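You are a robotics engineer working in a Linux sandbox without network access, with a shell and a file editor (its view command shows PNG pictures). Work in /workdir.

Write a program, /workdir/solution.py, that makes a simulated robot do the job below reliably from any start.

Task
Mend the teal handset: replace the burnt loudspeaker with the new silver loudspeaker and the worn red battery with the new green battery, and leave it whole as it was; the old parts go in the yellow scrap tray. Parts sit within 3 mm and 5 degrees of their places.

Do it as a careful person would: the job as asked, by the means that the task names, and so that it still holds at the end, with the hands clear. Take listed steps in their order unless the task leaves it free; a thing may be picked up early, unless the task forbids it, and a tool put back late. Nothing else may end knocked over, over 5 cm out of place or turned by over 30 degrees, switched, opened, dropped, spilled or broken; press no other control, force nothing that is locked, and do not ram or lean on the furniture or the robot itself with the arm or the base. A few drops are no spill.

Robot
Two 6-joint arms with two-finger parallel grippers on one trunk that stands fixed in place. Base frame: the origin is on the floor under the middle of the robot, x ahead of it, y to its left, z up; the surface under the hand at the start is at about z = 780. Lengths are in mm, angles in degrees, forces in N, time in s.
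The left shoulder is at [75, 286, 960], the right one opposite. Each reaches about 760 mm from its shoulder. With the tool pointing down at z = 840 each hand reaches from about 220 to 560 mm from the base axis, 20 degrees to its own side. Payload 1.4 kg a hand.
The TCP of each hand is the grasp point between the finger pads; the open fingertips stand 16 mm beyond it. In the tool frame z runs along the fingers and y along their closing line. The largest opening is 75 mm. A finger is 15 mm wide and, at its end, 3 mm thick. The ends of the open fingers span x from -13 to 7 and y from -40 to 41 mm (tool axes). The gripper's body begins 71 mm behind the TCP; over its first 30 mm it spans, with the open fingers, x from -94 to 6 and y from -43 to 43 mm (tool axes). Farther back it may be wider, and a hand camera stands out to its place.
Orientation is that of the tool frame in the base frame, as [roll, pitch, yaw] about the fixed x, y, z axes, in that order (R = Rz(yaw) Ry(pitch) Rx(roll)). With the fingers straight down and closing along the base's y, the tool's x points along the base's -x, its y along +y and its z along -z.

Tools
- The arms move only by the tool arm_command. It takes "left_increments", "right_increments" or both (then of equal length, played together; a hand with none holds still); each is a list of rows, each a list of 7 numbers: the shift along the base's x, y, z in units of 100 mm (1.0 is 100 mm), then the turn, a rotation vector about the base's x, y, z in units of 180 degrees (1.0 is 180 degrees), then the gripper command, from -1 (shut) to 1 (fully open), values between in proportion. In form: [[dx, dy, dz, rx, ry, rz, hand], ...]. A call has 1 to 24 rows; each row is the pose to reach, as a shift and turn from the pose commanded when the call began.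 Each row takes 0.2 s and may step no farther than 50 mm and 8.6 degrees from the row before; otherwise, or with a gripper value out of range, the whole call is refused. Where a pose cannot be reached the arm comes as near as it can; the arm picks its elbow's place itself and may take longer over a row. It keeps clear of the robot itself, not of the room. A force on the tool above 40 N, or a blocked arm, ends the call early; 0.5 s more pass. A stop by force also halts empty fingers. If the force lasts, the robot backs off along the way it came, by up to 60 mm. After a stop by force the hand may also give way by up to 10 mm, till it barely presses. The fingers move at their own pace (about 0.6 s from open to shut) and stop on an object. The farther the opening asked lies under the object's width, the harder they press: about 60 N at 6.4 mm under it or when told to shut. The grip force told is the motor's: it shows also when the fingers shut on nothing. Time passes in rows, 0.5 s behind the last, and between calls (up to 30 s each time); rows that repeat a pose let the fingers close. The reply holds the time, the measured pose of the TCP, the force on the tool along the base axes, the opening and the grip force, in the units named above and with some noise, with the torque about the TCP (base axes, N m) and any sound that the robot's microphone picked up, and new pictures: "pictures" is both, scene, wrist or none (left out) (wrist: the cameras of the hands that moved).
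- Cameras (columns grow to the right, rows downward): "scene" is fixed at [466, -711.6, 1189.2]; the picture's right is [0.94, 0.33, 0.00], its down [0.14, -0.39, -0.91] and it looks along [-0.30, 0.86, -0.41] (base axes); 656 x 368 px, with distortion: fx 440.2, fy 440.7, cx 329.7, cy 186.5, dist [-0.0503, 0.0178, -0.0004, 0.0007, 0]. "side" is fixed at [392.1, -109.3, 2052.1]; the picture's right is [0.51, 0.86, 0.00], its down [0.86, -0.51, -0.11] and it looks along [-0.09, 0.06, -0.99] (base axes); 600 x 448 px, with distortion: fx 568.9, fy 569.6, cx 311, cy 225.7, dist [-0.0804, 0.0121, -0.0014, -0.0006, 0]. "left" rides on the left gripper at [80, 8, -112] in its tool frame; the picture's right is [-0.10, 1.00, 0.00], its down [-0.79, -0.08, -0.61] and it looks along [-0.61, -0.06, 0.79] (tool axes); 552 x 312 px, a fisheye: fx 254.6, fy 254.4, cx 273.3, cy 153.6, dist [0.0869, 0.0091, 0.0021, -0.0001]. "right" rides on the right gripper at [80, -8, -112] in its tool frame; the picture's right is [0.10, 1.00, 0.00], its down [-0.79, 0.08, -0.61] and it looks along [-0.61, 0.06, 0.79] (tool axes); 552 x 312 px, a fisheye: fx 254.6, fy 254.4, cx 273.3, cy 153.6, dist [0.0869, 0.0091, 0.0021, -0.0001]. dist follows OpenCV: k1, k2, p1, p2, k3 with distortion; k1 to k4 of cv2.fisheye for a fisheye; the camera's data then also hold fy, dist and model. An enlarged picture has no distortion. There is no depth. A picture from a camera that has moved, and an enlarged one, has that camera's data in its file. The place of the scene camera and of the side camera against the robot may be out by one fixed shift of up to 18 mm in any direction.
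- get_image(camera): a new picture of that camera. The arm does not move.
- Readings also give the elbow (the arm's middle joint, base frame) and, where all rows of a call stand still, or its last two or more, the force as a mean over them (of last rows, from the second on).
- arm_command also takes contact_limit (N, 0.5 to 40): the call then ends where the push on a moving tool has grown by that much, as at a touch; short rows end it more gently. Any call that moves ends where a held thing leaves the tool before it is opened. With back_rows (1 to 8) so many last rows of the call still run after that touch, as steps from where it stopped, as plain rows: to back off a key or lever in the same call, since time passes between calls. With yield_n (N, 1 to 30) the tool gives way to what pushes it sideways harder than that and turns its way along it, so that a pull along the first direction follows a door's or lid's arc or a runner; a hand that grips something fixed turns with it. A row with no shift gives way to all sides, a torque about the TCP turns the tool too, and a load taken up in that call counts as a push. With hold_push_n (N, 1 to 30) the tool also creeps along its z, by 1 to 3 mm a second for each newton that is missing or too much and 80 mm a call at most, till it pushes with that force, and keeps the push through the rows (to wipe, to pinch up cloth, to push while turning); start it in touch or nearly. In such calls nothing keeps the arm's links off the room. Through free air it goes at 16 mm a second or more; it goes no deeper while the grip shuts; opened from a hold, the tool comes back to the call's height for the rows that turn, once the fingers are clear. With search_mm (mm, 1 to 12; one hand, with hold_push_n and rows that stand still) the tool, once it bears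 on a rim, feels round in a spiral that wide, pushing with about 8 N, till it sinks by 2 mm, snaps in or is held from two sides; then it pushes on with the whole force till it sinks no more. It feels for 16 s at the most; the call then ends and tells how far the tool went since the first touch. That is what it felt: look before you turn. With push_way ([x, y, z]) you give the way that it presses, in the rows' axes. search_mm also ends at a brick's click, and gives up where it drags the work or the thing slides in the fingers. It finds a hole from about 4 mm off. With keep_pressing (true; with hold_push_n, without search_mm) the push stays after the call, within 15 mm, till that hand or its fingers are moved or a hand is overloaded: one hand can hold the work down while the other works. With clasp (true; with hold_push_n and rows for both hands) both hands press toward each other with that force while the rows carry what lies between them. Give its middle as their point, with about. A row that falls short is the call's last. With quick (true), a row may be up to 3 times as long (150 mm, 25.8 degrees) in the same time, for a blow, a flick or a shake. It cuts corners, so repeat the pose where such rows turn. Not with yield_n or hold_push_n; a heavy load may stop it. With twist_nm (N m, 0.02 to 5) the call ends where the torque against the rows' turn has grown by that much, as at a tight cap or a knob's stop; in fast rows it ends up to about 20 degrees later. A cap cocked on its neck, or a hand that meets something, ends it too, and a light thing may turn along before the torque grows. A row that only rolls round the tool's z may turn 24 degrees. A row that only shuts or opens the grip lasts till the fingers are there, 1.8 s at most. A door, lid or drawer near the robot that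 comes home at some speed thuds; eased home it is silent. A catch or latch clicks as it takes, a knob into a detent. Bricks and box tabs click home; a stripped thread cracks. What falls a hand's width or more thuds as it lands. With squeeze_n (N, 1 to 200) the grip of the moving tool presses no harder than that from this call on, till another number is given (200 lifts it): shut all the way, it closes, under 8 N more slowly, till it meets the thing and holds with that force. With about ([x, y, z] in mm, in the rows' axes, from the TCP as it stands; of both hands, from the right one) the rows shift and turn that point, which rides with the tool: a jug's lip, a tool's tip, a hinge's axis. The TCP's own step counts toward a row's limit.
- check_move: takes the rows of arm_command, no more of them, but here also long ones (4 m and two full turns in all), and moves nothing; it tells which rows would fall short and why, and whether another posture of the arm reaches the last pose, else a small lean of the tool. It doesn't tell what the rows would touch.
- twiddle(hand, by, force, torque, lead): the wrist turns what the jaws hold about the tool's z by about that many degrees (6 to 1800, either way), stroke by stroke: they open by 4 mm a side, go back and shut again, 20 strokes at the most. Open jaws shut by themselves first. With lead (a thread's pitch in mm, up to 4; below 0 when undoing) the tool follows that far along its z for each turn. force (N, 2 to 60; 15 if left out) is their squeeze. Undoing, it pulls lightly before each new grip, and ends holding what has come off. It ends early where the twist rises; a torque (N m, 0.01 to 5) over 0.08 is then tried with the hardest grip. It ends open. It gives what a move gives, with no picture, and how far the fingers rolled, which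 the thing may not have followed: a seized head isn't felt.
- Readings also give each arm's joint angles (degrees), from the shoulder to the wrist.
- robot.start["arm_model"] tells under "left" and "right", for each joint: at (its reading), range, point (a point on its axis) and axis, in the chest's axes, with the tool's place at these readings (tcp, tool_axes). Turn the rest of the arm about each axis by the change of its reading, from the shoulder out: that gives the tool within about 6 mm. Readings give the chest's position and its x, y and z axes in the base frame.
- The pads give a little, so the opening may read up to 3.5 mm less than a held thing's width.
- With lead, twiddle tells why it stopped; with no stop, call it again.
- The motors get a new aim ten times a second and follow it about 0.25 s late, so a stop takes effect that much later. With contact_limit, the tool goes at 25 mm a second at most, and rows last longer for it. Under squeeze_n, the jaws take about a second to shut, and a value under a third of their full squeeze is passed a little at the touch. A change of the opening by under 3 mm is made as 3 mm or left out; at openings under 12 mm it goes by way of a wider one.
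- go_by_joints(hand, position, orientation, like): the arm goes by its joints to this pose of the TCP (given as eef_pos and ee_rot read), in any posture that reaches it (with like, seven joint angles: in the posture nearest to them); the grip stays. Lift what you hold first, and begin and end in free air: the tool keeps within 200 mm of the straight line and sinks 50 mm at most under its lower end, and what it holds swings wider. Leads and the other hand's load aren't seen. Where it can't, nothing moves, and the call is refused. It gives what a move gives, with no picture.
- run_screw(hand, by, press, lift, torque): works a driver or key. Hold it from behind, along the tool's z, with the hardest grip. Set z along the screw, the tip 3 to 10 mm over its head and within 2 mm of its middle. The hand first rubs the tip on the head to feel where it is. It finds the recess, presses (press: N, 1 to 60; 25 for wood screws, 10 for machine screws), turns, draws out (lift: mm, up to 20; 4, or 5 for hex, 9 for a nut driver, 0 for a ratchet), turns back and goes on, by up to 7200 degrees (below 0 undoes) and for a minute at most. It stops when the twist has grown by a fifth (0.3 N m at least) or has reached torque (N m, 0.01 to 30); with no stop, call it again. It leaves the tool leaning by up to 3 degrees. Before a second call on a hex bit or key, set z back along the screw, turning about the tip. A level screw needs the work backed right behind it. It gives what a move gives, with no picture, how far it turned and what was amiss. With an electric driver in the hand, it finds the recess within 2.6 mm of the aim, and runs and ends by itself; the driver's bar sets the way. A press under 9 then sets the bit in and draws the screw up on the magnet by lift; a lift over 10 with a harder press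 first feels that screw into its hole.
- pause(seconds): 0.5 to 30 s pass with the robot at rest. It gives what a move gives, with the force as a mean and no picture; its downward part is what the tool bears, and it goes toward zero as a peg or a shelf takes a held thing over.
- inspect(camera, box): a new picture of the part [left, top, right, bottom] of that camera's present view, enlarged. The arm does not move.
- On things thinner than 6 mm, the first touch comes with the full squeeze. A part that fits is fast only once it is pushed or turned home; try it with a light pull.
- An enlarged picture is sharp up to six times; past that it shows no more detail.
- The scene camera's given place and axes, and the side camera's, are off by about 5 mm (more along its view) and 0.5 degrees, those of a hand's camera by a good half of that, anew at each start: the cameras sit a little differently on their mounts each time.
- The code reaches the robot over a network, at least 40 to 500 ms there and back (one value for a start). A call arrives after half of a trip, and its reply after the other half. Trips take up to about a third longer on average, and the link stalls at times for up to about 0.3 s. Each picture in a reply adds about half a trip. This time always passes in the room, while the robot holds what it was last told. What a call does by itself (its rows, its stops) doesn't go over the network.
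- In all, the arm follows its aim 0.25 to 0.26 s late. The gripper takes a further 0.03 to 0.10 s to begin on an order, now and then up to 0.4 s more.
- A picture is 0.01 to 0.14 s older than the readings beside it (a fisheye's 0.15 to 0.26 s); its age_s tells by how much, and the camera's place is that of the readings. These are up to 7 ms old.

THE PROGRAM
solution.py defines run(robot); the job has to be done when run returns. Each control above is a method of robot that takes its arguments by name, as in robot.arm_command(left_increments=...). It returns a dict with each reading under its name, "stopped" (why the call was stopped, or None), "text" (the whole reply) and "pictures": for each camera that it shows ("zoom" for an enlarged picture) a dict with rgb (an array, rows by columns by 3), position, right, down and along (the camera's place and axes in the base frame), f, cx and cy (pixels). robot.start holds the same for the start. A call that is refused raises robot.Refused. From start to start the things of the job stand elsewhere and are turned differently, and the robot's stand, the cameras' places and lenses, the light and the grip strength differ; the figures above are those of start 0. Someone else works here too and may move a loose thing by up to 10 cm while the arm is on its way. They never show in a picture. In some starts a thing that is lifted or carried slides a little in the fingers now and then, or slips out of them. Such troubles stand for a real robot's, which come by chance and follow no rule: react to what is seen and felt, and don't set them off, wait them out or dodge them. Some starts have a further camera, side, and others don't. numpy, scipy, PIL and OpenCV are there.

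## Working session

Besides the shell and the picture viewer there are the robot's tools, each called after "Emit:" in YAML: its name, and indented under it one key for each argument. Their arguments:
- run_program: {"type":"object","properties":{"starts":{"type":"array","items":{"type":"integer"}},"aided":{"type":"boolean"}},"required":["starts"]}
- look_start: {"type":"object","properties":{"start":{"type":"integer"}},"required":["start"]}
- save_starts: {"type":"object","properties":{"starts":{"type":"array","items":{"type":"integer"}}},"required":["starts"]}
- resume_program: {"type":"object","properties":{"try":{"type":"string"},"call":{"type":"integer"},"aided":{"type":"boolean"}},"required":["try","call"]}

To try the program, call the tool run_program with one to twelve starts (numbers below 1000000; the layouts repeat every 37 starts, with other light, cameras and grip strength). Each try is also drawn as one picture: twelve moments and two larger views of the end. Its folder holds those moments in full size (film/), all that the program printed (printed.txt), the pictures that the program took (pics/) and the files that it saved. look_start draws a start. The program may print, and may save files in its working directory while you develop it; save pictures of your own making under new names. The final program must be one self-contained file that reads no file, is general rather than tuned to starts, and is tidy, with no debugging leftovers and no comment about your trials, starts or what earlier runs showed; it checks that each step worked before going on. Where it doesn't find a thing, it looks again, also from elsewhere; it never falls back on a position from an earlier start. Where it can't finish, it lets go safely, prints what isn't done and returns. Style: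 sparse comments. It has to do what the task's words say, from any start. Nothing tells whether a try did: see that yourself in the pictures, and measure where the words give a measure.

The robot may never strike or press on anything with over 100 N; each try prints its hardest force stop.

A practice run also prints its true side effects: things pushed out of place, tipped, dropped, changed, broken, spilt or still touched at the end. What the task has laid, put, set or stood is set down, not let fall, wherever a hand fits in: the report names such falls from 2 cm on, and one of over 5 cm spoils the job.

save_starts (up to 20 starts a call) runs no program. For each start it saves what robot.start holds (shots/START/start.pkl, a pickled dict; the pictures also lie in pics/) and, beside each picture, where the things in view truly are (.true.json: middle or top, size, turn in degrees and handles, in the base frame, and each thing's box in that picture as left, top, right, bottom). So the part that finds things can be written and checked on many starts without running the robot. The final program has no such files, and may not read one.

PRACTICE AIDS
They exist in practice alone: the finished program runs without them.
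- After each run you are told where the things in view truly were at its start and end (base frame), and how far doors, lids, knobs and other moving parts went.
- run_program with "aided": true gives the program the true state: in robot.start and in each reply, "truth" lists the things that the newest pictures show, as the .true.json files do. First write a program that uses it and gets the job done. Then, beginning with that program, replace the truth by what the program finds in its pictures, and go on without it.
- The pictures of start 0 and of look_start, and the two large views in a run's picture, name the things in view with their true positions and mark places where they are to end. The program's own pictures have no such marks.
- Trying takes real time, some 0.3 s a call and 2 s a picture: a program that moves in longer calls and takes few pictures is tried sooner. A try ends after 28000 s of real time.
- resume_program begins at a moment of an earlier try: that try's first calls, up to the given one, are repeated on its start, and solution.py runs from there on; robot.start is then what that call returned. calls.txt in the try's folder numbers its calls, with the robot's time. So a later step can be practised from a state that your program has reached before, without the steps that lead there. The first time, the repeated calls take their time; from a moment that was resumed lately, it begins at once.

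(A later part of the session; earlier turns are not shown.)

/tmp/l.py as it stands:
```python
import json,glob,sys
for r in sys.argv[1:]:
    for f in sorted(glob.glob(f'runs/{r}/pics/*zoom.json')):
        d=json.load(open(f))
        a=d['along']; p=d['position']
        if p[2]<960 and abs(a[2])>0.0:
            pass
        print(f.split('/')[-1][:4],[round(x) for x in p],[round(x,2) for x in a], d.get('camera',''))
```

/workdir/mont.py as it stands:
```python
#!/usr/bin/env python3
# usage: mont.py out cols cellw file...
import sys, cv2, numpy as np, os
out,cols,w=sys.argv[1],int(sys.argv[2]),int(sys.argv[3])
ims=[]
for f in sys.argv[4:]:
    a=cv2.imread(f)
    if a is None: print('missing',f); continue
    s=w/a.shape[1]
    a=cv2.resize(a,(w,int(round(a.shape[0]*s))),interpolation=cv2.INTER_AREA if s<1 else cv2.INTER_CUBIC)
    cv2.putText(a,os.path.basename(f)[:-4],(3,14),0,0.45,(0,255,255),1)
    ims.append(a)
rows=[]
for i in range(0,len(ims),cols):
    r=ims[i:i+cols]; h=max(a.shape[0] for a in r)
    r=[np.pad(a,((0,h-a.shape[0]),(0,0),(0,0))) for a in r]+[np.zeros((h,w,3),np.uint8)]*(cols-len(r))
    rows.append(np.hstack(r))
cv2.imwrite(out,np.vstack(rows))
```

Emit:
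run_program:
  starts: [70,71,72,73,110,135,136,137,138,141,142,177]

```text
start 70: the program ran to its end; ended at 610 s after 547 calls; force stops 0; side effects: none; picture: runs/084_start70/film.png
truly, at the start (base frame, mm): silver loudspeaker middle [476.0, -71.0, 797.0], turned -112.0 degrees; green battery middle [454.0, -125.0, 797.0], turned -112.0 degrees; teal handset middle [410.0, 100.0, 797.0], turned -90.0 degrees; inner frame middle [410.0, 100.0, 805.0], turned -90.0 degrees; teal cover middle [410.0, 100.0, 809.0], turned -90.0 degrees; yellow scrap tray top [405.0, 290.0, 784.0], turned -90.0 degrees; yellow scrap tray middle [405.0, 290.0, 790.0], turned -90.0 degrees; steel phone holder middle [410.0, 100.0, 789.0], turned -90.0 degrees; soldering iron middle [565.0, 226.0, 811.0], turned 0.0 degrees; iron rest middle [565.0, 235.0, 800.0], turned -90.0 degrees; speaker board middle [525.0, 100.0, 781.0], turned -90.0 degrees; iron cord middle [552.0, 498.0, 786.0]; spares block middle [457.0, -102.0, 787.0], turned -112.0 degrees; brass wool middle [675.0, 200.0, 794.0]; brass wool pot middle [675.0, 200.0, 795.0], turned -90.0 degrees; screw dish middle [695.0, 300.0, 787.0], turned -90.0 degrees
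truly, at the end (base frame, mm): silver loudspeaker middle [410.0, 141.0, 800.0], turned -91.0 degrees; green battery middle [410.0, 90.0, 806.0], turned -90.0 degrees; teal handset middle [410.0, 99.0, 797.0], turned -90.0 degrees; inner frame middle [410.0, 99.0, 805.0], turned -90.0 degrees; teal cover middle [410.0, 99.0, 809.0], turned -90.0 degrees; burnt loudspeaker middle [405.0, 325.0, 787.0], turned -90.0 degrees; worn red battery middle [407.0, 273.0, 787.0], turned -90.0 degrees; yellow scrap tray top [405.0, 290.0, 784.0], turned -90.0 degrees; yellow scrap tray middle [405.0, 290.0, 790.0], turned -90.0 degrees; iron cord middle [552.0, 498.0, 786.0]; soldering iron middle [565.0, 226.0, 811.0], turned 0.0 degrees; SIM adapter middle [632.0, 523.0, 781.0], turned 4.0 degrees; iron rest middle [565.0, 235.0, 800.0], turned -90.0 degrees; steel phone holder middle [410.0, 99.0, 789.0], turned -90.0 degrees; plastic card middle [666.0, 556.0, 780.0], turned -178.0 degrees; spares block middle [457.0, -102.0, 787.0], turned -112.0 degrees
The handset is mended and the old parts are in the scrap tray.

start 71: the program ran to its end; ended at 743 s after 625 calls; force stops 0; side effects: none; picture: runs/084_start71/film.png
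truly, at the start (base frame, mm): silver loudspeaker middle [506.0, -89.0, 797.0], turned -91.0 degrees; green battery middle [504.0, -147.0, 797.0], turned -91.0 degrees; teal handset middle [460.0, 100.0, 797.0], turned -90.0 degrees; inner frame middle [460.0, 100.0, 805.0], turned -90.0 degrees; teal cover middle [460.0, 100.0, 809.0], turned -90.0 degrees; yellow scrap tray top [455.0, 290.0, 784.0], turned -90.0 degrees; steel phone holder middle [460.0, 100.0, 789.0], turned -90.0 degrees; yellow scrap tray middle [455.0, 290.0, 790.0], turned -90.0 degrees; speaker board middle [575.0, 100.0, 781.0], turned -90.0 degrees; soldering iron middle [615.0, 226.0, 811.0], turned 0.0 degrees; iron rest middle [615.0, 235.0, 800.0], turned -90.0 degrees; spares block middle [499.0, -125.0, 787.0], turned -91.0 degrees
truly, at the end (base frame, mm): silver loudspeaker middle [460.0, 142.0, 800.0], turned -91.0 degrees; green battery middle [459.0, 91.0, 806.0], turned -90.0 degrees; teal handset middle [460.0, 100.0, 797.0], turned -90.0 degrees; inner frame middle [460.0, 100.0, 805.0], turned -90.0 degrees; teal cover middle [460.0, 100.0, 809.0], turned -90.0 degrees; burnt loudspeaker middle [456.0, 329.0, 787.0], turned -90.0 degrees; worn red battery middle [455.0, 275.0, 787.0], turned -90.0 degrees; yellow scrap tray top [455.0, 290.0, 784.0], turned -90.0 degrees; yellow scrap tray middle [455.0, 290.0, 790.0], turned -90.0 degrees; iron cord middle [602.0, 498.0, 786.0]; soldering iron middle [615.0, 226.0, 811.0], turned 0.0 degrees; steel phone holder middle [460.0, 100.0, 789.0], turned -90.0 degrees
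truly, parts that move: station heat knob turns from -120 (shut) to 120 (open) degrees: -120 at the start, -120 to -120 on the way, -120 at the end; top drawer slides from 0 (shut) to 273 (open) mm: 0 at the start, 0 to 0 on the way, 0 at the end
The handset is mended and the old parts are in the scrap tray.

start 72: the program ran to its end; ended at 681 s after 538 calls; force stops 0; side effects: none; picture: runs/084_start72/film.png
truly, at the start (base frame, mm): silver loudspeaker middle [465.0, -177.0, 797.0], turned -104.0 degrees; green battery middle [451.0, -233.0, 797.0], turned -104.0 degrees; teal handset middle [410.0, 0.0, 797.0], turned -90.0 degrees; inner frame middle [410.0, 0.0, 805.0], turned -90.0 degrees; teal cover middle [410.0, 0.0, 809.0], turned -90.0 degrees; yellow scrap tray top [405.0, 190.0, 784.0], turned -90.0 degrees; yellow scrap tray middle [405.0, 190.0, 790.0], turned -90.0 degrees; steel phone holder middle [410.0, 0.0, 789.0], turned -90.0 degrees; spares block middle [450.0, -210.0, 787.0], turned -104.0 degrees; soldering iron middle [565.0, 126.0, 811.0], turned 0.0 degrees; iron rest middle [565.0, 135.0, 800.0], turned -90.0 degrees; speaker board middle [525.0, 0.0, 781.0], turned -90.0 degrees; iron cord middle [552.0, 398.0, 786.0]; brass wool middle [675.0, 100.0, 794.0]; brass wool pot middle [675.0, 100.0, 795.0], turned -90.0 degrees; screw dish middle [695.0, 200.0, 787.0], turned -90.0 degrees
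truly, at the end (base frame, mm): silver loudspeaker middle [410.0, 41.0, 800.0], turned -91.0 degrees; green battery middle [409.0, -10.0, 806.0], turned -90.0 degrees; teal handset middle [410.0, -1.0, 797.0], turned -90.0 degrees; inner frame middle [410.0, -1.0, 805.0], turned -90.0 degrees; teal cover middle [410.0, -1.0, 809.0], turned -90.0 degrees; burnt loudspeaker middle [406.0, 227.0, 787.0], turned -90.0 degrees; worn red battery middle [405.0, 175.0, 787.0], turned -90.0 degrees; yellow scrap tray top [405.0, 190.0, 784.0], turned -90.0 degrees; iron cord middle [552.0, 398.0, 786.0]; yellow scrap tray middle [405.0, 190.0, 790.0], turned -90.0 degrees; spares block middle [450.0, -210.0, 787.0], turned -104.0 degrees
The handset is mended and the old parts are in the scrap tray.

start 73: the program ran to its end; ended at 694 s after 526 calls; force stops 0; side effects: none; picture: runs/084_start73/film.png
truly, at the start (base frame, mm): silver loudspeaker middle [469.0, -237.0, 797.0], turned -78.0 degrees; green battery middle [481.0, -293.0, 797.0], turned -78.0 degrees; teal handset middle [410.0, -50.0, 797.0], turned -90.0 degrees; inner frame middle [410.0, -50.0, 805.0], turned -90.0 degrees; teal cover middle [410.0, -50.0, 809.0], turned -90.0 degrees; yellow scrap tray top [405.0, 140.0, 784.0], turned -90.0 degrees; spares block middle [470.0, -273.0, 787.0], turned -78.0 degrees; yellow scrap tray middle [405.0, 140.0, 790.0], turned -90.0 degrees; steel phone holder middle [410.0, -50.0, 789.0], turned -90.0 degrees; speaker board middle [525.0, -50.0, 781.0], turned -90.0 degrees; soldering iron middle [565.0, 76.0, 811.0], turned 0.0 degrees; iron rest middle [565.0, 85.0, 800.0], turned -90.0 degrees
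truly, at the end (base frame, mm): silver loudspeaker middle [410.0, -8.0, 800.0], turned -91.0 degrees; green battery middle [410.0, -59.0, 806.0], turned -90.0 degrees; teal handset middle [410.0, -50.0, 797.0], turned -90.0 degrees; inner frame middle [410.0, -50.0, 805.0], turned -90.0 degrees; teal cover middle [410.0, -50.0, 809.0], turned -90.0 degrees; burnt loudspeaker middle [404.0, 178.0, 787.0], turned -95.0 degrees; worn red battery middle [405.0, 129.0, 787.0], turned -90.0 degrees; yellow scrap tray top [405.0, 140.0, 784.0], turned -90.0 degrees; spares block middle [470.0, -273.0, 787.0], turned -78.0 degrees; iron cord middle [552.0, 348.0, 786.0]; yellow scrap tray middle [405.0, 140.0, 790.0], turned -90.0 degrees; SIM adapter middle [632.0, 373.0, 781.0], turned 4.0 degrees; plastic card middle [666.0, 406.0, 780.0], turned -178.0 degrees; sticker film middle [678.0, 453.0, 781.0], turned -166.0 degrees
The handset is mended and the old parts are in the scrap tray.

start 110: the program ran to its end; ended at 682 s after 551 calls; force stops 0; side effects: none; picture: runs/084_start110/film.png
truly, at the start (base frame, mm): silver loudspeaker middle [469.0, -237.0, 797.0], turned -78.0 degrees; green battery middle [481.0, -293.0, 797.0], turned -78.0 degrees; teal handset middle [410.0, -50.0, 797.0], turned -90.0 degrees; inner frame middle [410.0, -50.0, 805.0], turned -90.0 degrees; teal cover middle [410.0, -50.0, 809.0], turned -90.0 degrees; yellow scrap tray top [405.0, 140.0, 784.0], turned -90.0 degrees; spares block middle [470.0, -273.0, 787.0], turned -78.0 degrees; yellow scrap tray middle [405.0, 140.0, 790.0], turned -90.0 degrees; steel phone holder middle [410.0, -50.0, 789.0], turned -90.0 degrees; speaker board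 middle [525.0, -50.0, 781.0], turned -90.0 degrees; soldering iron middle [565.0, 76.0, 811.0], turned 0.0 degrees; iron rest middle [565.0, 85.0, 800.0], turned -90.0 degrees
truly, at the end (base frame, mm): silver loudspeaker middle [409.0, -8.0, 800.0], turned -91.0 degrees; green battery middle [409.0, -59.0, 806.0], turned -90.0 degrees; teal handset middle [409.0, -50.0, 797.0], turned -90.0 degrees; inner frame middle [409.0, -50.0, 805.0], turned -90.0 degrees; teal cover middle [409.0, -50.0, 809.0], turned -90.0 degrees; burnt loudspeaker middle [404.0, 177.0, 787.0], turned -91.0 degrees; worn red battery middle [405.0, 127.0, 787.0], turned -90.0 degrees; yellow scrap tray top [405.0, 140.0, 784.0], turned -90.0 degrees; spares block middle [470.0, -273.0, 787.0], turned -78.0 degrees; iron cord middle [552.0, 348.0, 786.0]; yellow scrap tray middle [405.0, 140.0, 790.0], turned -90.0 degrees; SIM adapter middle [632.0, 373.0, 781.0], turned 4.0 degrees; station heat knob middle [649.0, 364.0, 807.0], turned to -120.0 degrees (shut -120.0, open 120.0); plastic card middle [666.0, 406.0, 780.0], turned -178.0 degrees; sticker film middle [678.0, 453.0, 781.0], turned -166.0 degrees
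truly, parts that move: station heat knob turns from -120 (shut) to 120 (open) degrees: -120 at the start, -120 to -120 on the way, -120 at the end
The handset is mended and the old parts are in the scrap tray.

start 135: the program ran to its end; ended at 572 s after 562 calls; force stops 0; side effects: none; picture: runs/084_start135/film.png
truly, at the start (base frame, mm): silver loudspeaker middle [372.0, -113.0, 797.0], turned -98.0 degrees; green battery middle [363.0, -171.0, 797.0], turned -98.0 degrees; teal handset middle [410.0, 50.0, 797.0], turned -90.0 degrees; inner frame middle [410.0, 50.0, 805.0], turned -90.0 degrees; teal cover middle [410.0, 50.0, 809.0], turned -90.0 degrees; yellow scrap tray top [405.0, 240.0, 784.0], turned -90.0 degrees; yellow scrap tray middle [405.0, 240.0, 790.0], turned -90.0 degrees; steel phone holder middle [410.0, 50.0, 789.0], turned -90.0 degrees; speaker board middle [525.0, 50.0, 781.0], turned -90.0 degrees; soldering iron middle [565.0, 176.0, 811.0], turned 0.0 degrees; iron rest middle [565.0, 185.0, 800.0], turned -90.0 degrees; spares block middle [360.0, -148.0, 787.0], turned -98.0 degrees; brass wool middle [675.0, 150.0, 794.0]; brass wool pot middle [675.0, 150.0, 795.0], turned -90.0 degrees; iron cord middle [552.0, 448.0, 786.0]
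truly, at the end (base frame, mm): silver loudspeaker middle [410.0, 91.0, 800.0], turned -90.0 degrees; green battery middle [409.0, 39.0, 806.0], turned -90.0 degrees; teal handset middle [410.0, 49.0, 797.0], turned -90.0 degrees; inner frame middle [410.0, 49.0, 805.0], turned -90.0 degrees; teal cover middle [410.0, 49.0, 809.0], turned -90.0 degrees; burnt loudspeaker middle [406.0, 275.0, 787.0], turned -89.0 degrees; worn red battery middle [404.0, 219.0, 787.0], turned -90.0 degrees; yellow scrap tray top [405.0, 240.0, 784.0], turned -90.0 degrees; yellow scrap tray middle [405.0, 240.0, 790.0], turned -90.0 degrees; iron cord middle [552.0, 448.0, 786.0]; spares block middle [360.0, -148.0, 787.0], turned -98.0 degrees
The handset is mended and the old parts are in the scrap tray.

start 136: the program ran to its end; ended at 557 s after 494 calls; force stops 0; side effects: none; picture: runs/084_start136/film.png
truly, at the start (base frame, mm): silver loudspeaker middle [272.0, -107.0, 797.0], turned -65.0 degrees; green battery middle [296.0, -160.0, 797.0], turned -65.0 degrees; teal handset middle [360.0, 50.0, 797.0], turned -90.0 degrees; inner frame middle [360.0, 50.0, 805.0], turned -90.0 degrees; teal cover middle [360.0, 50.0, 809.0], turned -90.0 degrees; yellow scrap tray top [355.0, 240.0, 784.0], turned -90.0 degrees; spares block middle [282.0, -142.0, 787.0], turned -65.0 degrees; yellow scrap tray middle [355.0, 240.0, 790.0], turned -90.0 degrees; steel phone holder middle [360.0, 50.0, 789.0], turned -90.0 degrees; soldering iron middle [515.0, 176.0, 811.0], turned 0.0 degrees; speaker board middle [475.0, 50.0, 781.0], turned -90.0 degrees; iron rest middle [515.0, 185.0, 800.0], turned -90.0 degrees; brass wool middle [625.0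, 150.0, 794.0]; brass wool pot middle [625.0, 150.0, 795.0], turned -90.0 degrees; yellow cloth middle [661.0, -184.0, 783.0], its own corners [[580.0, -112.0, 787.0], [590.0, -259.0, 783.0], [737.0, -254.0, 784.0], [724.0, -111.0, 783.0]], 100% lying open; screw dish middle [645.0, 250.0, 787.0], turned -90.0 degrees
truly, at the end (base frame, mm): silver loudspeaker middle [359.0, 91.0, 800.0], turned -90.0 degrees; green battery middle [359.0, 40.0, 806.0], turned -90.0 degrees; teal handset middle [360.0, 49.0, 797.0], turned -90.0 degrees; inner frame middle [360.0, 49.0, 805.0], turned -90.0 degrees; teal cover middle [360.0, 49.0, 809.0], turned -90.0 degrees; burnt loudspeaker middle [355.0, 278.0, 787.0], turned -90.0 degrees; worn red battery middle [356.0, 225.0, 787.0], turned -90.0 degrees; yellow scrap tray top [355.0, 240.0, 784.0], turned -90.0 degrees; iron cord middle [502.0, 448.0, 786.0]; yellow scrap tray middle [355.0, 240.0, 790.0], turned -90.0 degrees; SIM adapter middle [582.0, 473.0, 781.0], turned 4.0 degrees; station heat knob middle [599.0, 464.0, 807.0], turned to -120.0 degrees (shut -120.0, open 120.0); spares block middle [282.0, -142.0, 787.0], turned -65.0 degrees; plastic card middle [616.0, 506.0, 780.0], turned -178.0 degrees; soldering iron middle [515.0, 176.0, 811.0], turned 0.0 degrees; soldering station middle [638.0, 444.0, 805.0], turned -148.0 degrees
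truly, parts that move: station heat knob turns from -120 (shut) to 120 (open) degrees: -120 at the start, -120 to -120 on the way, -120 at the end
The handset is mended and the old parts are in the scrap tray.

start 137: the program ran to its end; ended at 681 s after 572 calls; force stops 0; side effects: none; picture: runs/084_start137/film.png
truly, at the start (base frame, mm): silver loudspeaker middle [492.0, -214.0, 797.0], turned -111.0 degrees; green battery middle [471.0, -268.0, 797.0], turned -111.0 degrees; teal handset middle [460.0, -50.0, 797.0], turned -90.0 degrees; inner frame middle [460.0, -50.0, 805.0], turned -90.0 degrees; teal cover middle [460.0, -50.0, 809.0], turned -90.0 degrees; yellow scrap tray top [455.0, 140.0, 784.0], turned -90.0 degrees; yellow scrap tray middle [455.0, 140.0, 790.0], turned -90.0 degrees; steel phone holder middle [460.0, -50.0, 789.0], turned -90.0 degrees; soldering iron middle [615.0, 76.0, 811.0], turned 0.0 degrees; speaker board middle [575.0, -50.0, 781.0], turned -90.0 degrees; spares block middle [473.0, -246.0, 787.0], turned -111.0 degrees; iron rest middle [615.0, 85.0, 800.0], turned -90.0 degrees
truly, at the end (base frame, mm): silver loudspeaker middle [459.0, -7.0, 800.0], turned -90.0 degrees; green battery middle [459.0, -58.0, 806.0], turned -90.0 degrees; teal handset middle [459.0, -49.0, 797.0], turned -90.0 degrees; inner frame middle [459.0, -49.0, 805.0], turned -90.0 degrees; teal cover middle [459.0, -49.0, 809.0], turned -89.0 degrees; burnt loudspeaker middle [453.0, 168.0, 787.0], turned -95.0 degrees; worn red battery middle [454.0, 127.0, 787.0], turned -90.0 degrees; yellow scrap tray top [455.0, 140.0, 784.0], turned -90.0 degrees; spares block middle [473.0, -246.0, 787.0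], turned -111.0 degrees; iron cord middle [602.0, 348.0, 786.0]; yellow scrap tray middle [455.0, 140.0, 790.0], turned -90.0 degrees
truly, parts that move: station heat knob turns from -120 (shut) to 120 (open) degrees: -120 at the start, -120 to -120 on the way, -120 at the end; top drawer slides from 0 (shut) to 273 (open) mm: 0 at the start, 0 to 0 on the way, 0 at the end
The handset is mended and the old parts are in the scrap tray.

start 138: the program ran to its end; ended at 761 s after 602 calls; force stops 0; side effects: none; picture: runs/084_start138/film.png
truly, at the start (base frame, mm): silver loudspeaker middle [421.0, -270.0, 797.0], turned -88.0 degrees; green battery middle [423.0, -328.0, 797.0], turned -88.0 degrees; teal handset middle [510.0, -100.0, 797.0], turned -90.0 degrees; inner frame middle [510.0, -100.0, 805.0], turned -90.0 degrees; teal cover middle [510.0, -100.0, 809.0], turned -90.0 degrees; yellow scrap tray top [505.0, 90.0, 784.0], turned -90.0 degrees; spares block middle [416.0, -307.0, 787.0], turned -88.0 degrees; steel phone holder middle [510.0, -100.0, 789.0], turned -90.0 degrees; yellow scrap tray middle [505.0, 90.0, 790.0], turned -90.0 degrees; speaker board middle [625.0, -100.0, 781.0], turned -90.0 degrees; soldering iron middle [665.0, 26.0, 811.0], turned 0.0 degrees
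truly, at the end (base frame, mm): silver loudspeaker middle [510.0, -58.0, 800.0], turned -90.0 degrees; green battery middle [510.0, -109.0, 806.0], turned -90.0 degrees; teal handset middle [510.0, -100.0, 797.0], turned -90.0 degrees; inner frame middle [510.0, -100.0, 805.0], turned -90.0 degrees; teal cover middle [510.0, -100.0, 809.0], turned -90.0 degrees; burnt loudspeaker middle [506.0, 119.0, 787.0], turned -92.0 degrees; worn red battery middle [505.0, 72.0, 787.0], turned -89.0 degrees; yellow scrap tray top [505.0, 90.0, 784.0], turned -90.0 degrees; spares block middle [416.0, -307.0, 787.0], turned -88.0 degrees
truly, parts that move: top drawer slides from 0 (shut) to 273 (open) mm: 0 at the start, 0 to 0 on the way, 0 at the end; station heat knob turns from -120 (shut) to 120 (open) degrees: -120 at the start, -120 to -120 on the way, -120 at the end
Trouble: the red battery is not where it was.
The handset is mended and the old parts are in the scrap tray.

start 141: the program ran to its end; ended at 716 s after 539 calls; force stops 0; side effects: none; picture: runs/084_start141/film.png
truly, at the start (base frame, mm): silver loudspeaker middle [379.0, -69.0, 797.0], turned -115.0 degrees; green battery middle [354.0, -121.0, 797.0], turned -115.0 degrees; teal handset middle [410.0, 100.0, 797.0], turned -90.0 degrees; inner frame middle [410.0, 100.0, 805.0], turned -90.0 degrees; teal cover middle [410.0, 100.0, 809.0], turned -90.0 degrees; yellow scrap tray top [405.0, 290.0, 784.0], turned -90.0 degrees; yellow scrap tray middle [405.0, 290.0, 790.0], turned -90.0 degrees; steel phone holder middle [410.0, 100.0, 789.0], turned -90.0 degrees; soldering iron middle [565.0, 226.0, 811.0], turned 0.0 degrees; iron rest middle [565.0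, 235.0, 800.0], turned -90.0 degrees; speaker board middle [525.0, 100.0, 781.0], turned -90.0 degrees; spares block middle [358.0, -99.0, 787.0], turned -115.0 degrees; iron cord middle [552.0, 498.0, 786.0]; brass wool middle [675.0, 200.0, 794.0]; brass wool pot middle [675.0, 200.0, 795.0], turned -90.0 degrees; screw dish middle [695.0, 300.0, 787.0], turned -90.0 degrees
truly, at the end (base frame, mm): silver loudspeaker middle [410.0, 142.0, 800.0], turned -90.0 degrees; green battery middle [410.0, 91.0, 806.0], turned -90.0 degrees; teal handset middle [410.0, 100.0, 797.0], turned -90.0 degrees; inner frame middle [410.0, 100.0, 805.0], turned -90.0 degrees; teal cover middle [410.0, 100.0, 809.0], turned -90.0 degrees; burnt loudspeaker middle [404.0, 327.0, 787.0], turned -90.0 degrees; worn red battery middle [406.0, 275.0, 787.0], turned -90.0 degrees; yellow scrap tray top [405.0, 290.0, 784.0], turned -90.0 degrees; yellow scrap tray middle [405.0, 290.0, 790.0], turned -90.0 degrees; iron cord middle [552.0, 498.0, 786.0]; soldering iron middle [565.0, 226.0, 811.0], turned 0.0 degrees; spares block middle [358.0, -99.0, 787.0], turned -115.0 degrees; iron rest middle [565.0, 235.0, 800.0], turned -90.0 degrees; steel phone holder middle [410.0, 100.0, 789.0], turned -90.0 degrees
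The handset is mended and the old parts are in the scrap tray.

start 142: the program ran to its end; ended at 740 s after 586 calls; force stops 0; side effects: none; picture: runs/084_start142/film.png
truly, at the start (base frame, mm): silver loudspeaker middle [368.0, -225.0, 797.0], turned -70.0 degrees; green battery middle [388.0, -279.0, 797.0], turned -70.0 degrees; teal handset middle [460.0, -50.0, 797.0], turned -90.0 degrees; inner frame middle [460.0, -50.0, 805.0], turned -90.0 degrees; teal cover middle [460.0, -50.0, 809.0], turned -90.0 degrees; yellow scrap tray top [455.0, 140.0, 784.0], turned -90.0 degrees; spares block middle [375.0, -260.0, 787.0], turned -70.0 degrees; yellow scrap tray middle [455.0, 140.0, 790.0], turned -90.0 degrees; steel phone holder middle [460.0, -50.0, 789.0], turned -90.0 degrees; speaker board middle [575.0, -50.0, 781.0], turned -90.0 degrees; soldering iron middle [615.0, 76.0, 811.0], turned 0.0 degrees; iron rest middle [615.0, 85.0, 800.0], turned -90.0 degrees
truly, at the end (base frame, mm): silver loudspeaker middle [458.0, -6.0, 800.0], turned -91.0 degrees; green battery middle [458.0, -56.0, 806.0], turned -90.0 degrees; teal handset middle [458.0, -47.0, 797.0], turned -90.0 degrees; inner frame middle [458.0, -47.0, 805.0], turned -90.0 degrees; teal cover middle [458.0, -47.0, 809.0], turned -90.0 degrees; burnt loudspeaker middle [455.0, 179.0, 787.0], turned -91.0 degrees; worn red battery middle [455.0, 126.0, 787.0], turned -90.0 degrees; yellow scrap tray top [455.0, 140.0, 784.0], turned -90.0 degrees; spares block middle [375.0, -261.0, 787.0], turned -70.0 degrees; iron cord middle [602.0, 348.0, 786.0]; yellow scrap tray middle [455.0, 140.0, 790.0], turned -90.0 degrees
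truly, parts that move: top drawer slides from 0 (shut) to 273 (open) mm: 0 at the start, 0 to 0 on the way, 0 at the end
The handset is mended and the old parts are in the scrap tray.

start 177: the program ran to its end; ended at 874 s after 660 calls; force stops 0; side effects: none; picture: runs/084_start177/film.png
truly, at the start (base frame, mm): silver loudspeaker middle [580.0, -281.0, 797.0], turned -109.0 degrees; green battery middle [561.0, -336.0, 797.0], turned -109.0 degrees; teal handset middle [510.0, -100.0, 797.0], turned -90.0 degrees; inner frame middle [510.0, -100.0, 805.0], turned -90.0 degrees; teal cover middle [510.0, -100.0, 809.0], turned -90.0 degrees; yellow scrap tray top [505.0, 90.0, 784.0], turned -90.0 degrees; yellow scrap tray middle [505.0, 90.0, 790.0], turned -90.0 degrees; steel phone holder middle [510.0, -100.0, 789.0], turned -90.0 degrees; soldering iron middle [665.0, 26.0, 811.0], turned 0.0 degrees; spares block middle [563.0, -313.0, 787.0], turned -109.0 degrees
truly, at the end (base frame, mm): silver loudspeaker middle [507.0, -61.0, 800.0], turned -90.0 degrees; green battery middle [508.0, -113.0, 806.0], turned -90.0 degrees; teal handset middle [507.0, -103.0, 797.0], turned -90.0 degrees; inner frame middle [507.0, -103.0, 805.0], turned -90.0 degrees; teal cover middle [507.0, -103.0, 809.0], turned -90.0 degrees; burnt loudspeaker middle [507.0, 134.0, 787.0], turned -91.0 degrees; worn red battery middle [509.0, 79.0, 787.0], turned -90.0 degrees; yellow scrap tray top [505.0, 90.0, 784.0], turned -90.0 degrees; spares block middle [563.0, -313.0, 787.0], turned -109.0 degrees; iron cord middle [652.0, 298.0, 786.0]
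truly, parts that move: top drawer slides from 0 (shut) to 273 (open) mm: 0 at the start, 0 to 0 on the way, 0 at the end
Trouble: the handset is not where it was.
Trouble: the handset has been moved.
Trouble: the handset has been moved.
The handset is mended and the old parts are in the scrap tray.
```

```bash
cd /workdir && md5sum solution.py runs/084_start177/solution.py && cat src/*.py | md5sum && for s in 70 71 72 73 110 135 136 137 138 141 142 177; do echo "$s: $(tr '\n' ' ' < runs/084_start$s/printed.txt)"; done; python3 /tmp/l.py 084_start177 | head -75
```

```text
b1f732fcfd3e053e4431e420a5b9661a  solution.py
b1f732fcfd3e053e4431e420a5b9661a  runs/084_start177/solution.py
b1f732fcfd3e053e4431e420a5b9661a  -
70: The handset is mended and the old parts are in the scrap tray. 
71: The handset is mended and the old parts are in the scrap tray. 
72: The handset is mended and the old parts are in the scrap tray. 
73: The handset is mended and the old parts are in the scrap tray. 
110: The handset is mended and the old parts are in the scrap tray. 
135: The handset is mended and the old parts are in the scrap tray. 
136: The handset is mended and the old parts are in the scrap tray. 
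137: The handset is mended and the old parts are in the scrap tray. 
138: Trouble: the red battery is not where it was. The handset is mended and the old parts are in the scrap tray. 
141: The handset is mended and the old parts are in the scrap tray. 
142: The handset is mended and the old parts are in the scrap tray. 
177: Trouble: the handset is not where it was. Trouble: the handset has been moved. Trouble: the handset has been moved. The handset is mended and the old parts are in the scrap tray. 
006_ [520, -184, 962] [-0.05, 0.82, -0.57] 
010_ [528, -191, 960] [-0.09, 0.82, -0.57] 
011_ [528, -191, 960] [-0.09, 0.82, -0.57] 
016_ [528, -209, 969] [-0.09, 0.78, -0.62] 
019_ [521, -237, 962] [-0.07, 0.69, -0.72] 
025_ [521, -237, 954] [-0.07, 0.69, -0.72] 
031_ [523, -467, 969] [0.22, 0.76, -0.62] 
034_ [523, -467, 969] [0.22, 0.76, -0.62] 
041_ [410, 36, 934] [0.64, -0.68, -0.37] 
043_ [410, 36, 934] [0.64, -0.68, -0.37] 
047_ [410, 3, 919] [0.61, -0.74, -0.28] 
051_ [380, 12, 907] [0.61, -0.75, -0.26] 
057_ [378, 11, 899] [0.61, -0.75, -0.25] 
064_ [454, 141, 990] [-0.01, -0.69, -0.72] 
066_ [454, 141, 990] [-0.01, -0.69, -0.72] 
069_ [523, 182, 957] [-0.05, -0.89, -0.45] 
072_ [523, 182, 957] [-0.05, -0.89, -0.45] 
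075_ [505, 204, 982] [-0.06, -0.73, -0.68] 
083_ [496, -227, 986] [-0.01, 0.69, -0.72] 
085_ [496, -227, 986] [-0.01, 0.69, -0.72] 
089_ [518, -219, 962] [-0.06, 0.82, -0.56] 
093_ [521, -194, 937] [-0.07, 0.81, -0.58] 
098_ [521, -192, 920] [-0.07, 0.81, -0.58] 
101_ [521, -192, 908] [-0.07, 0.81, -0.58] 
111_ [523, -192, 925] [-0.07, 0.81, -0.59] 
127_ [523, -222, 959] [-0.06, 0.84, -0.54] 
131_ [523, -236, 910] [-0.07, 0.92, -0.38] 
135_ [522, -236, 892] [-0.07, 0.92, -0.38] 
138_ [522, -236, 881] [-0.08, 0.92, -0.38] 
143_ [522, -235, 899] [-0.08, 0.92, -0.38] 
146_ [501, -84, 898] [0.03, 0.94, -0.34] 
147_ [501, -84, 898] [0.03, 0.94, -0.34] 
152_ [516, -69, 900] [-0.07, 0.93, -0.37] 
153_ [516, -69, 900] [-0.07, 0.93, -0.37] 
170_ [509, 218, 980] [-0.02, -0.76, -0.65] 
172_ [509, 218, 980] [-0.02, -0.76, -0.65] 
176_ [510, 193, 975] [-0.02, -0.8, -0.6] 
183_ [523, -223, 958] [-0.08, 0.84, -0.53] 
186_ [521, -213, 916] [-0.09, 0.91, -0.41] 
189_ [521, -212, 898] [-0.07, 0.91, -0.41] 
193_ [521, -212, 886] [-0.07, 0.91, -0.41] 
196_ [523, -212, 885] [-0.08, 0.91, -0.41] 
207_ [399, 72, 929] [0.05, -0.89, -0.46] 
209_ [399, 72, 930] [0.05, -0.89, -0.46] 
241_ [524, -211, 908] [-0.08, 0.91, -0.42] 
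258_ [417, 29, 931] [0.67, -0.69, -0.25] 
260_ [417, 29, 931] [0.67, -0.69, -0.25] 
263_ [403, 2, 929] [0.62, -0.74, -0.25] 
267_ [449, 42, 913] [0.4, -0.85, -0.35] 
271_ [452, 44, 893] [0.39, -0.85, -0.36] 
274_ [453, 44, 883] [0.39, -0.84, -0.36] 
278_ [452, 43, 882] [0.39, -0.84, -0.36] 
300_ [452, 41, 908] [0.4, -0.84, -0.36] 
304_ [460, 236, 913] [0.41, -0.83, -0.38] 
318_ [511, 208, 984] [-0.08, -0.73, -0.68] 
321_ [512, 220, 985] [-0.09, -0.7, -0.71] 
327_ [472, -347, 963] [0.72, 0.43, -0.55] 
330_ [508, -358, 929] [0.56, 0.58, -0.59] 
333_ [508, -358, 910] [0.56, 0.58, -0.59] 
336_ [507, -359, 898] [0.56, 0.59, -0.59] 
339_ [508, -360, 898] [0.56, 0.59, -0.59] 
344_ [508, -360, 925] [0.56, 0.59, -0.58] 
357_ [395, -260, 993] [-0.01, 0.62, -0.79] 
361_ [397, -273, 934] [-0.03, 0.66, -0.75] 
365_ [398, -271, 918] [-0.03, 0.65, -0.76] 
368_ [396, -273, 909] [-0.03, 0.65, -0.76] 
371_ [395, -274, 906] [-0.02, 0.66, -0.75] 
377_ [395, -273, 902] [-0.02, 0.66, -0.75] 
381_ [396, -273, 905] [-0.02, 0.67, -0.74] 
387_ [398, -273, 947] [-0.04, 0.67, -0.74] 
390_ [496, -180, 947] [-0.0, 0.69, -0.72] 
391_ [496, -180, 947] [-0.0, 0.69, -0.72] 
395_ [517, -160, 949] [-0.07, 0.67, -0.74] 
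396_ [517, -160, 949] [-0.07, 0.67, -0.74] 
399_ [518, -142, 949] [-0.08, 0.67, -0.74] 
```

View /workdir/runs/084_start177/film.png

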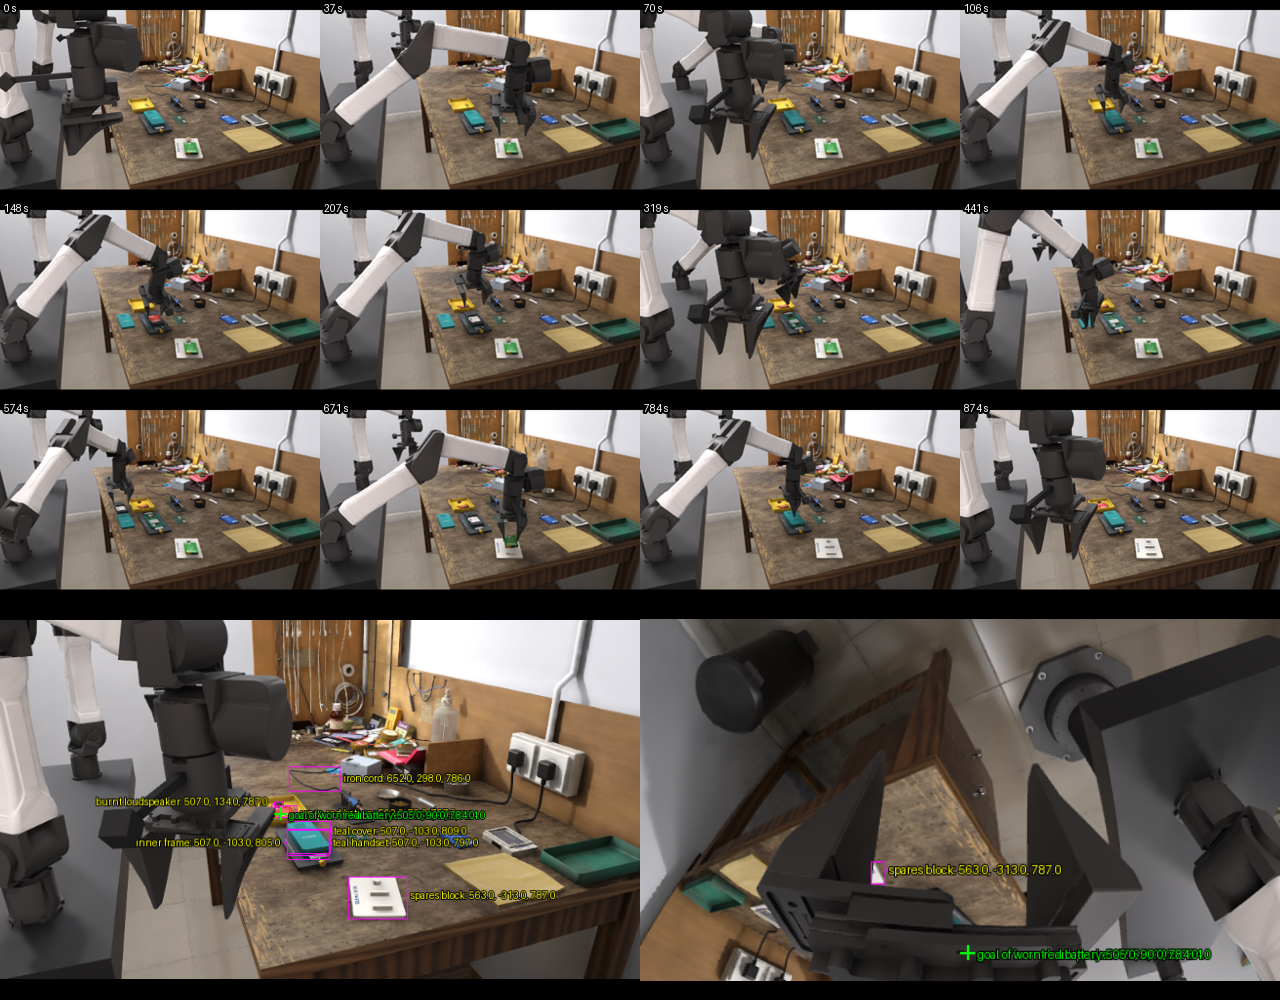

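```bash
cd /workdir && P=runs/084_start177/pics; ls $P | grep png | awk -F_ '$1<=90 || ($1>=241 && $1<=267)' | tr '\n' ' '; python3 mont.py /tmp/m.jpg 4 390 $P/006_zoom.png $P/010_zoom.png $P/011_zoom.png $P/016_zoom.png $P/083_zoom.png $P/085_zoom.png $P/258_zoom.png $P/260_zoom.png; echo; python3 /tmp/l.py 084_start138 | sed -n 14,50p
```

```text
000_left.png 000_right.png 000_scene.png 000_side.png 006_zoom.png 010_zoom.png 011_zoom.png 016_zoom.png 019_zoom.png 025_zoom.png 031_zoom.png 032_right.png 034_zoom.png 041_zoom.png 042_left.png 043_zoom.png 047_zoom.png 051_zoom.png 057_zoom.png 064_zoom.png 065_left.png 066_zoom.png 069_zoom.png 071_left.png 072_zoom.png 075_zoom.png 083_zoom.png 084_right.png 085_zoom.png 089_zoom.png 241_zoom.png 258_zoom.png 259_left.png 260_zoom.png 263_zoom.png 267_zoom.png 
074_ [511, -171, 929] [-0.02, 0.68, -0.73] 
078_ [511, -170, 928] [-0.02, 0.68, -0.73] 
081_ [510, -170, 927] [-0.02, 0.68, -0.73] 
086_ [510, -170, 928] [-0.01, 0.68, -0.73] 
096_ [511, -169, 948] [-0.01, 0.69, -0.73] 
111_ [508, -196, 983] [-0.01, 0.73, -0.69] 
114_ [509, -216, 937] [-0.02, 0.82, -0.58] 
118_ [512, -214, 921] [-0.02, 0.82, -0.57] 
121_ [513, -215, 909] [-0.03, 0.82, -0.57] 
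125_ [513, -215, 907] [-0.02, 0.82, -0.57] 
129_ [512, -214, 925] [-0.03, 0.82, -0.57] 
147_ [401, 171, 995] [-0.01, -0.66, -0.75] 
151_ [407, 178, 940] [0.01, -0.66, -0.75] 
158_ [513, 203, 988] [-0.01, -0.73, -0.69] 
162_ [414, 179, 994] [-0.02, -0.66, -0.75] 
164_ [414, 179, 994] [-0.02, -0.66, -0.75] 
169_ [412, 285, 993] [-0.01, -0.65, -0.76] 
172_ [419, 278, 995] [0.0, -0.65, -0.76] 
175_ [410, 270, 941] [0.02, -0.62, -0.78] 
179_ [410, 268, 922] [0.03, -0.63, -0.78] 
182_ [409, 267, 912] [0.04, -0.62, -0.78] 
185_ [409, 266, 911] [0.03, -0.62, -0.78] 
190_ [410, 267, 958] [0.04, -0.62, -0.78] 
194_ [505, 159, 955] [0.0, -0.65, -0.76] 
195_ [505, 159, 955] [0.0, -0.65, -0.76] 
214_ [511, 202, 989] [-0.01, -0.73, -0.68] 
217_ [510, 182, 977] [-0.01, -0.8, -0.6] 
225_ [512, -196, 981] [-0.02, 0.73, -0.69] 
230_ [511, -197, 934] [-0.02, 0.84, -0.55] 
233_ [511, -197, 919] [-0.02, 0.84, -0.55] 
236_ [512, -198, 907] [-0.02, 0.84, -0.55] 
245_ [395, 45, 929] [0.05, -0.9, -0.43] 
282_ [511, -198, 928] [-0.02, 0.84, -0.54] 
300_ [399, -4, 930] [0.67, -0.68, -0.3] 
303_ [444, 42, 916] [0.46, -0.8, -0.38] 
306_ [444, 44, 893] [0.46, -0.8, -0.39] 
309_ [444, 42, 884] [0.46, -0.8, -0.39] 
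```

View /tmp/m.jpg

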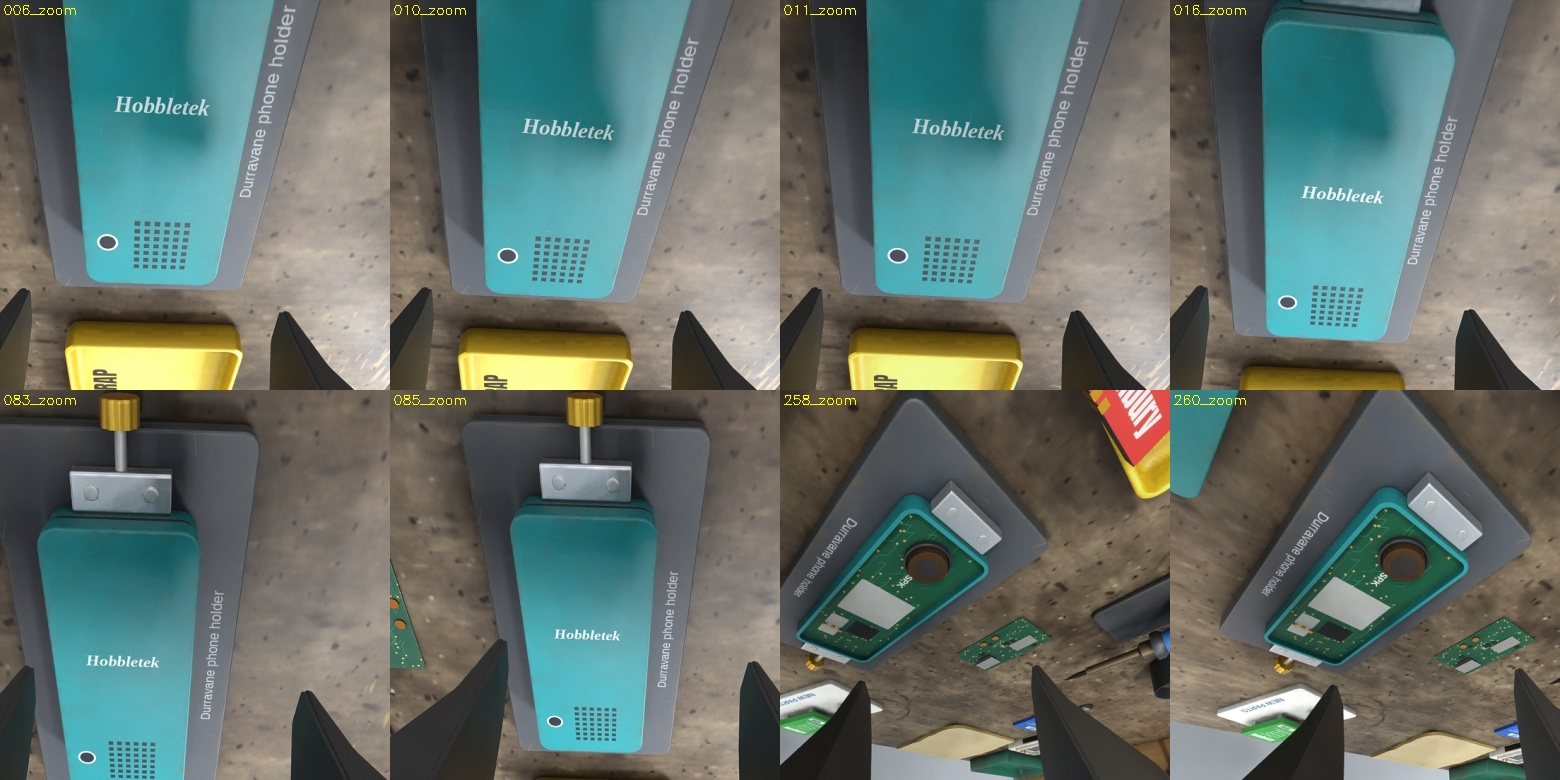

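```bash
cd /workdir && P=runs/084_start138/pics; ls $P | grep png | awk -F_ '$1>=125 && $1<=176' | tr '\n' ' '; python3 mont.py /tmp/m.jpg 4 390 $(ls $P/*.png | awk -F/ '{split($4,a,"_"); if (a[1]+0>=129 && a[1]+0<=175) print}' | head -12)
```

```text
125_zoom.png 129_zoom.png 147_zoom.png 151_zoom.png 158_zoom.png 162_zoom.png 163_left.png 164_zoom.png 165_side.png 166_scene.png 169_zoom.png 172_zoom.png 175_zoom.png 
```

View /tmp/m.jpg

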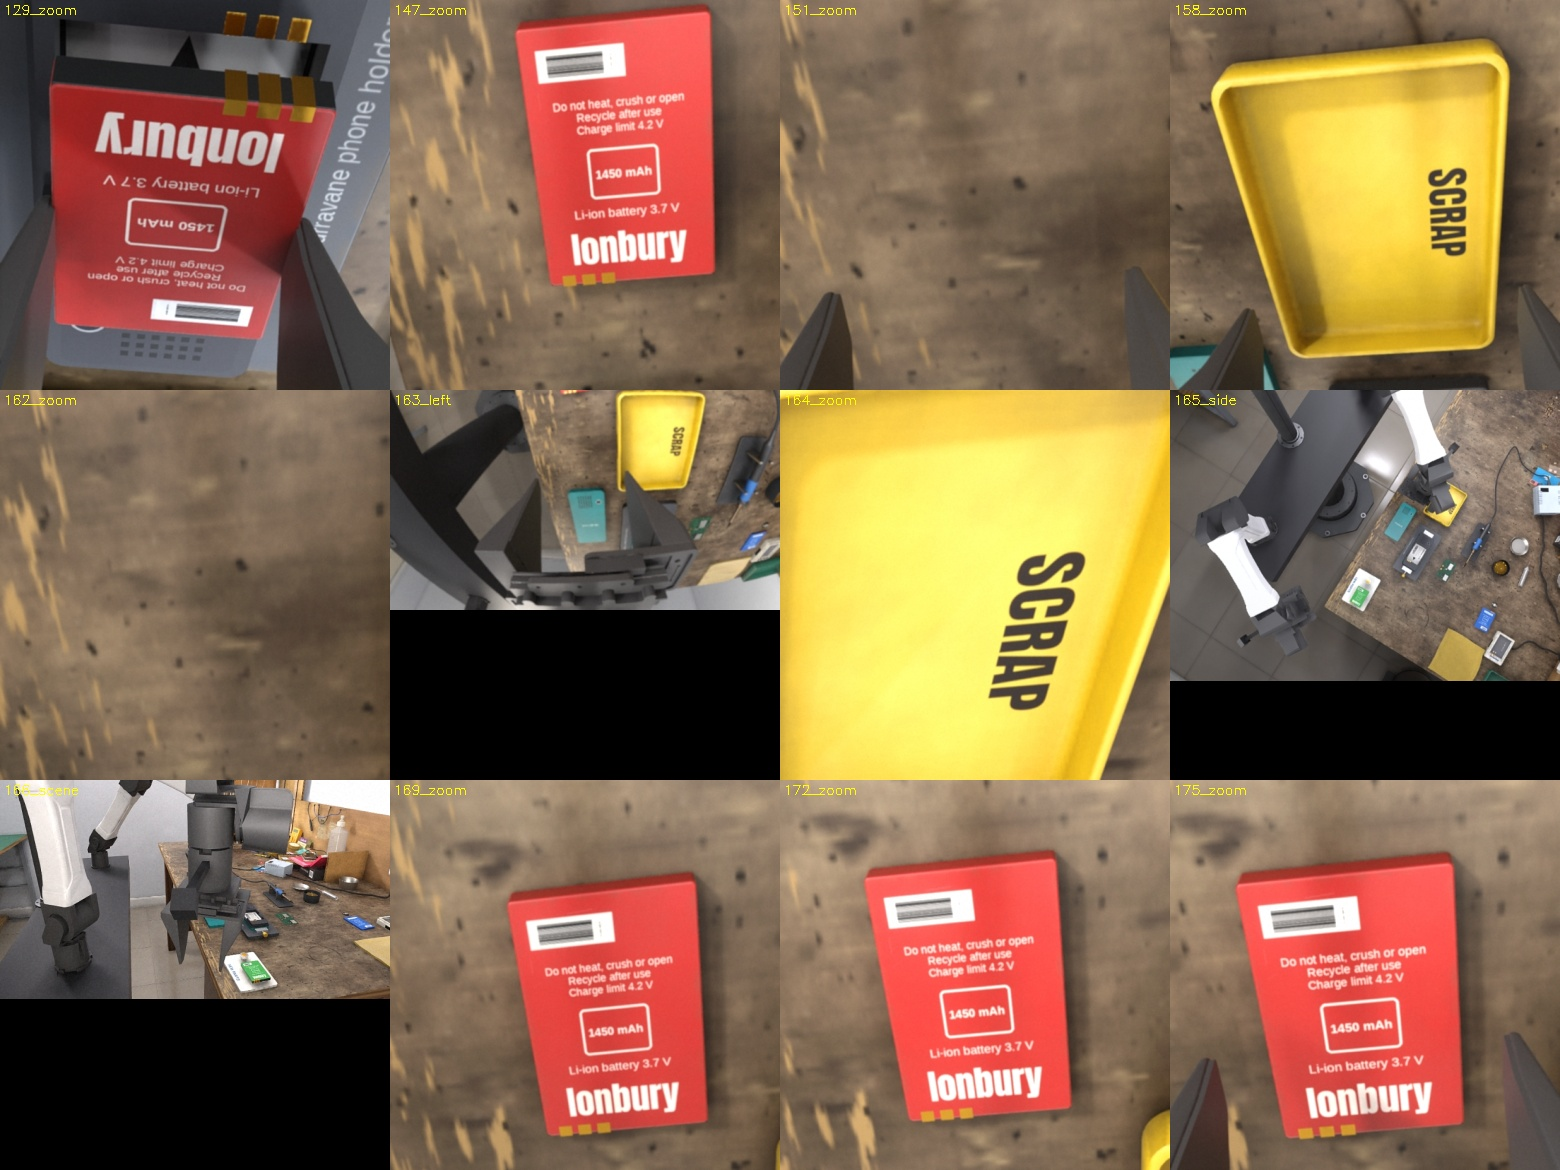

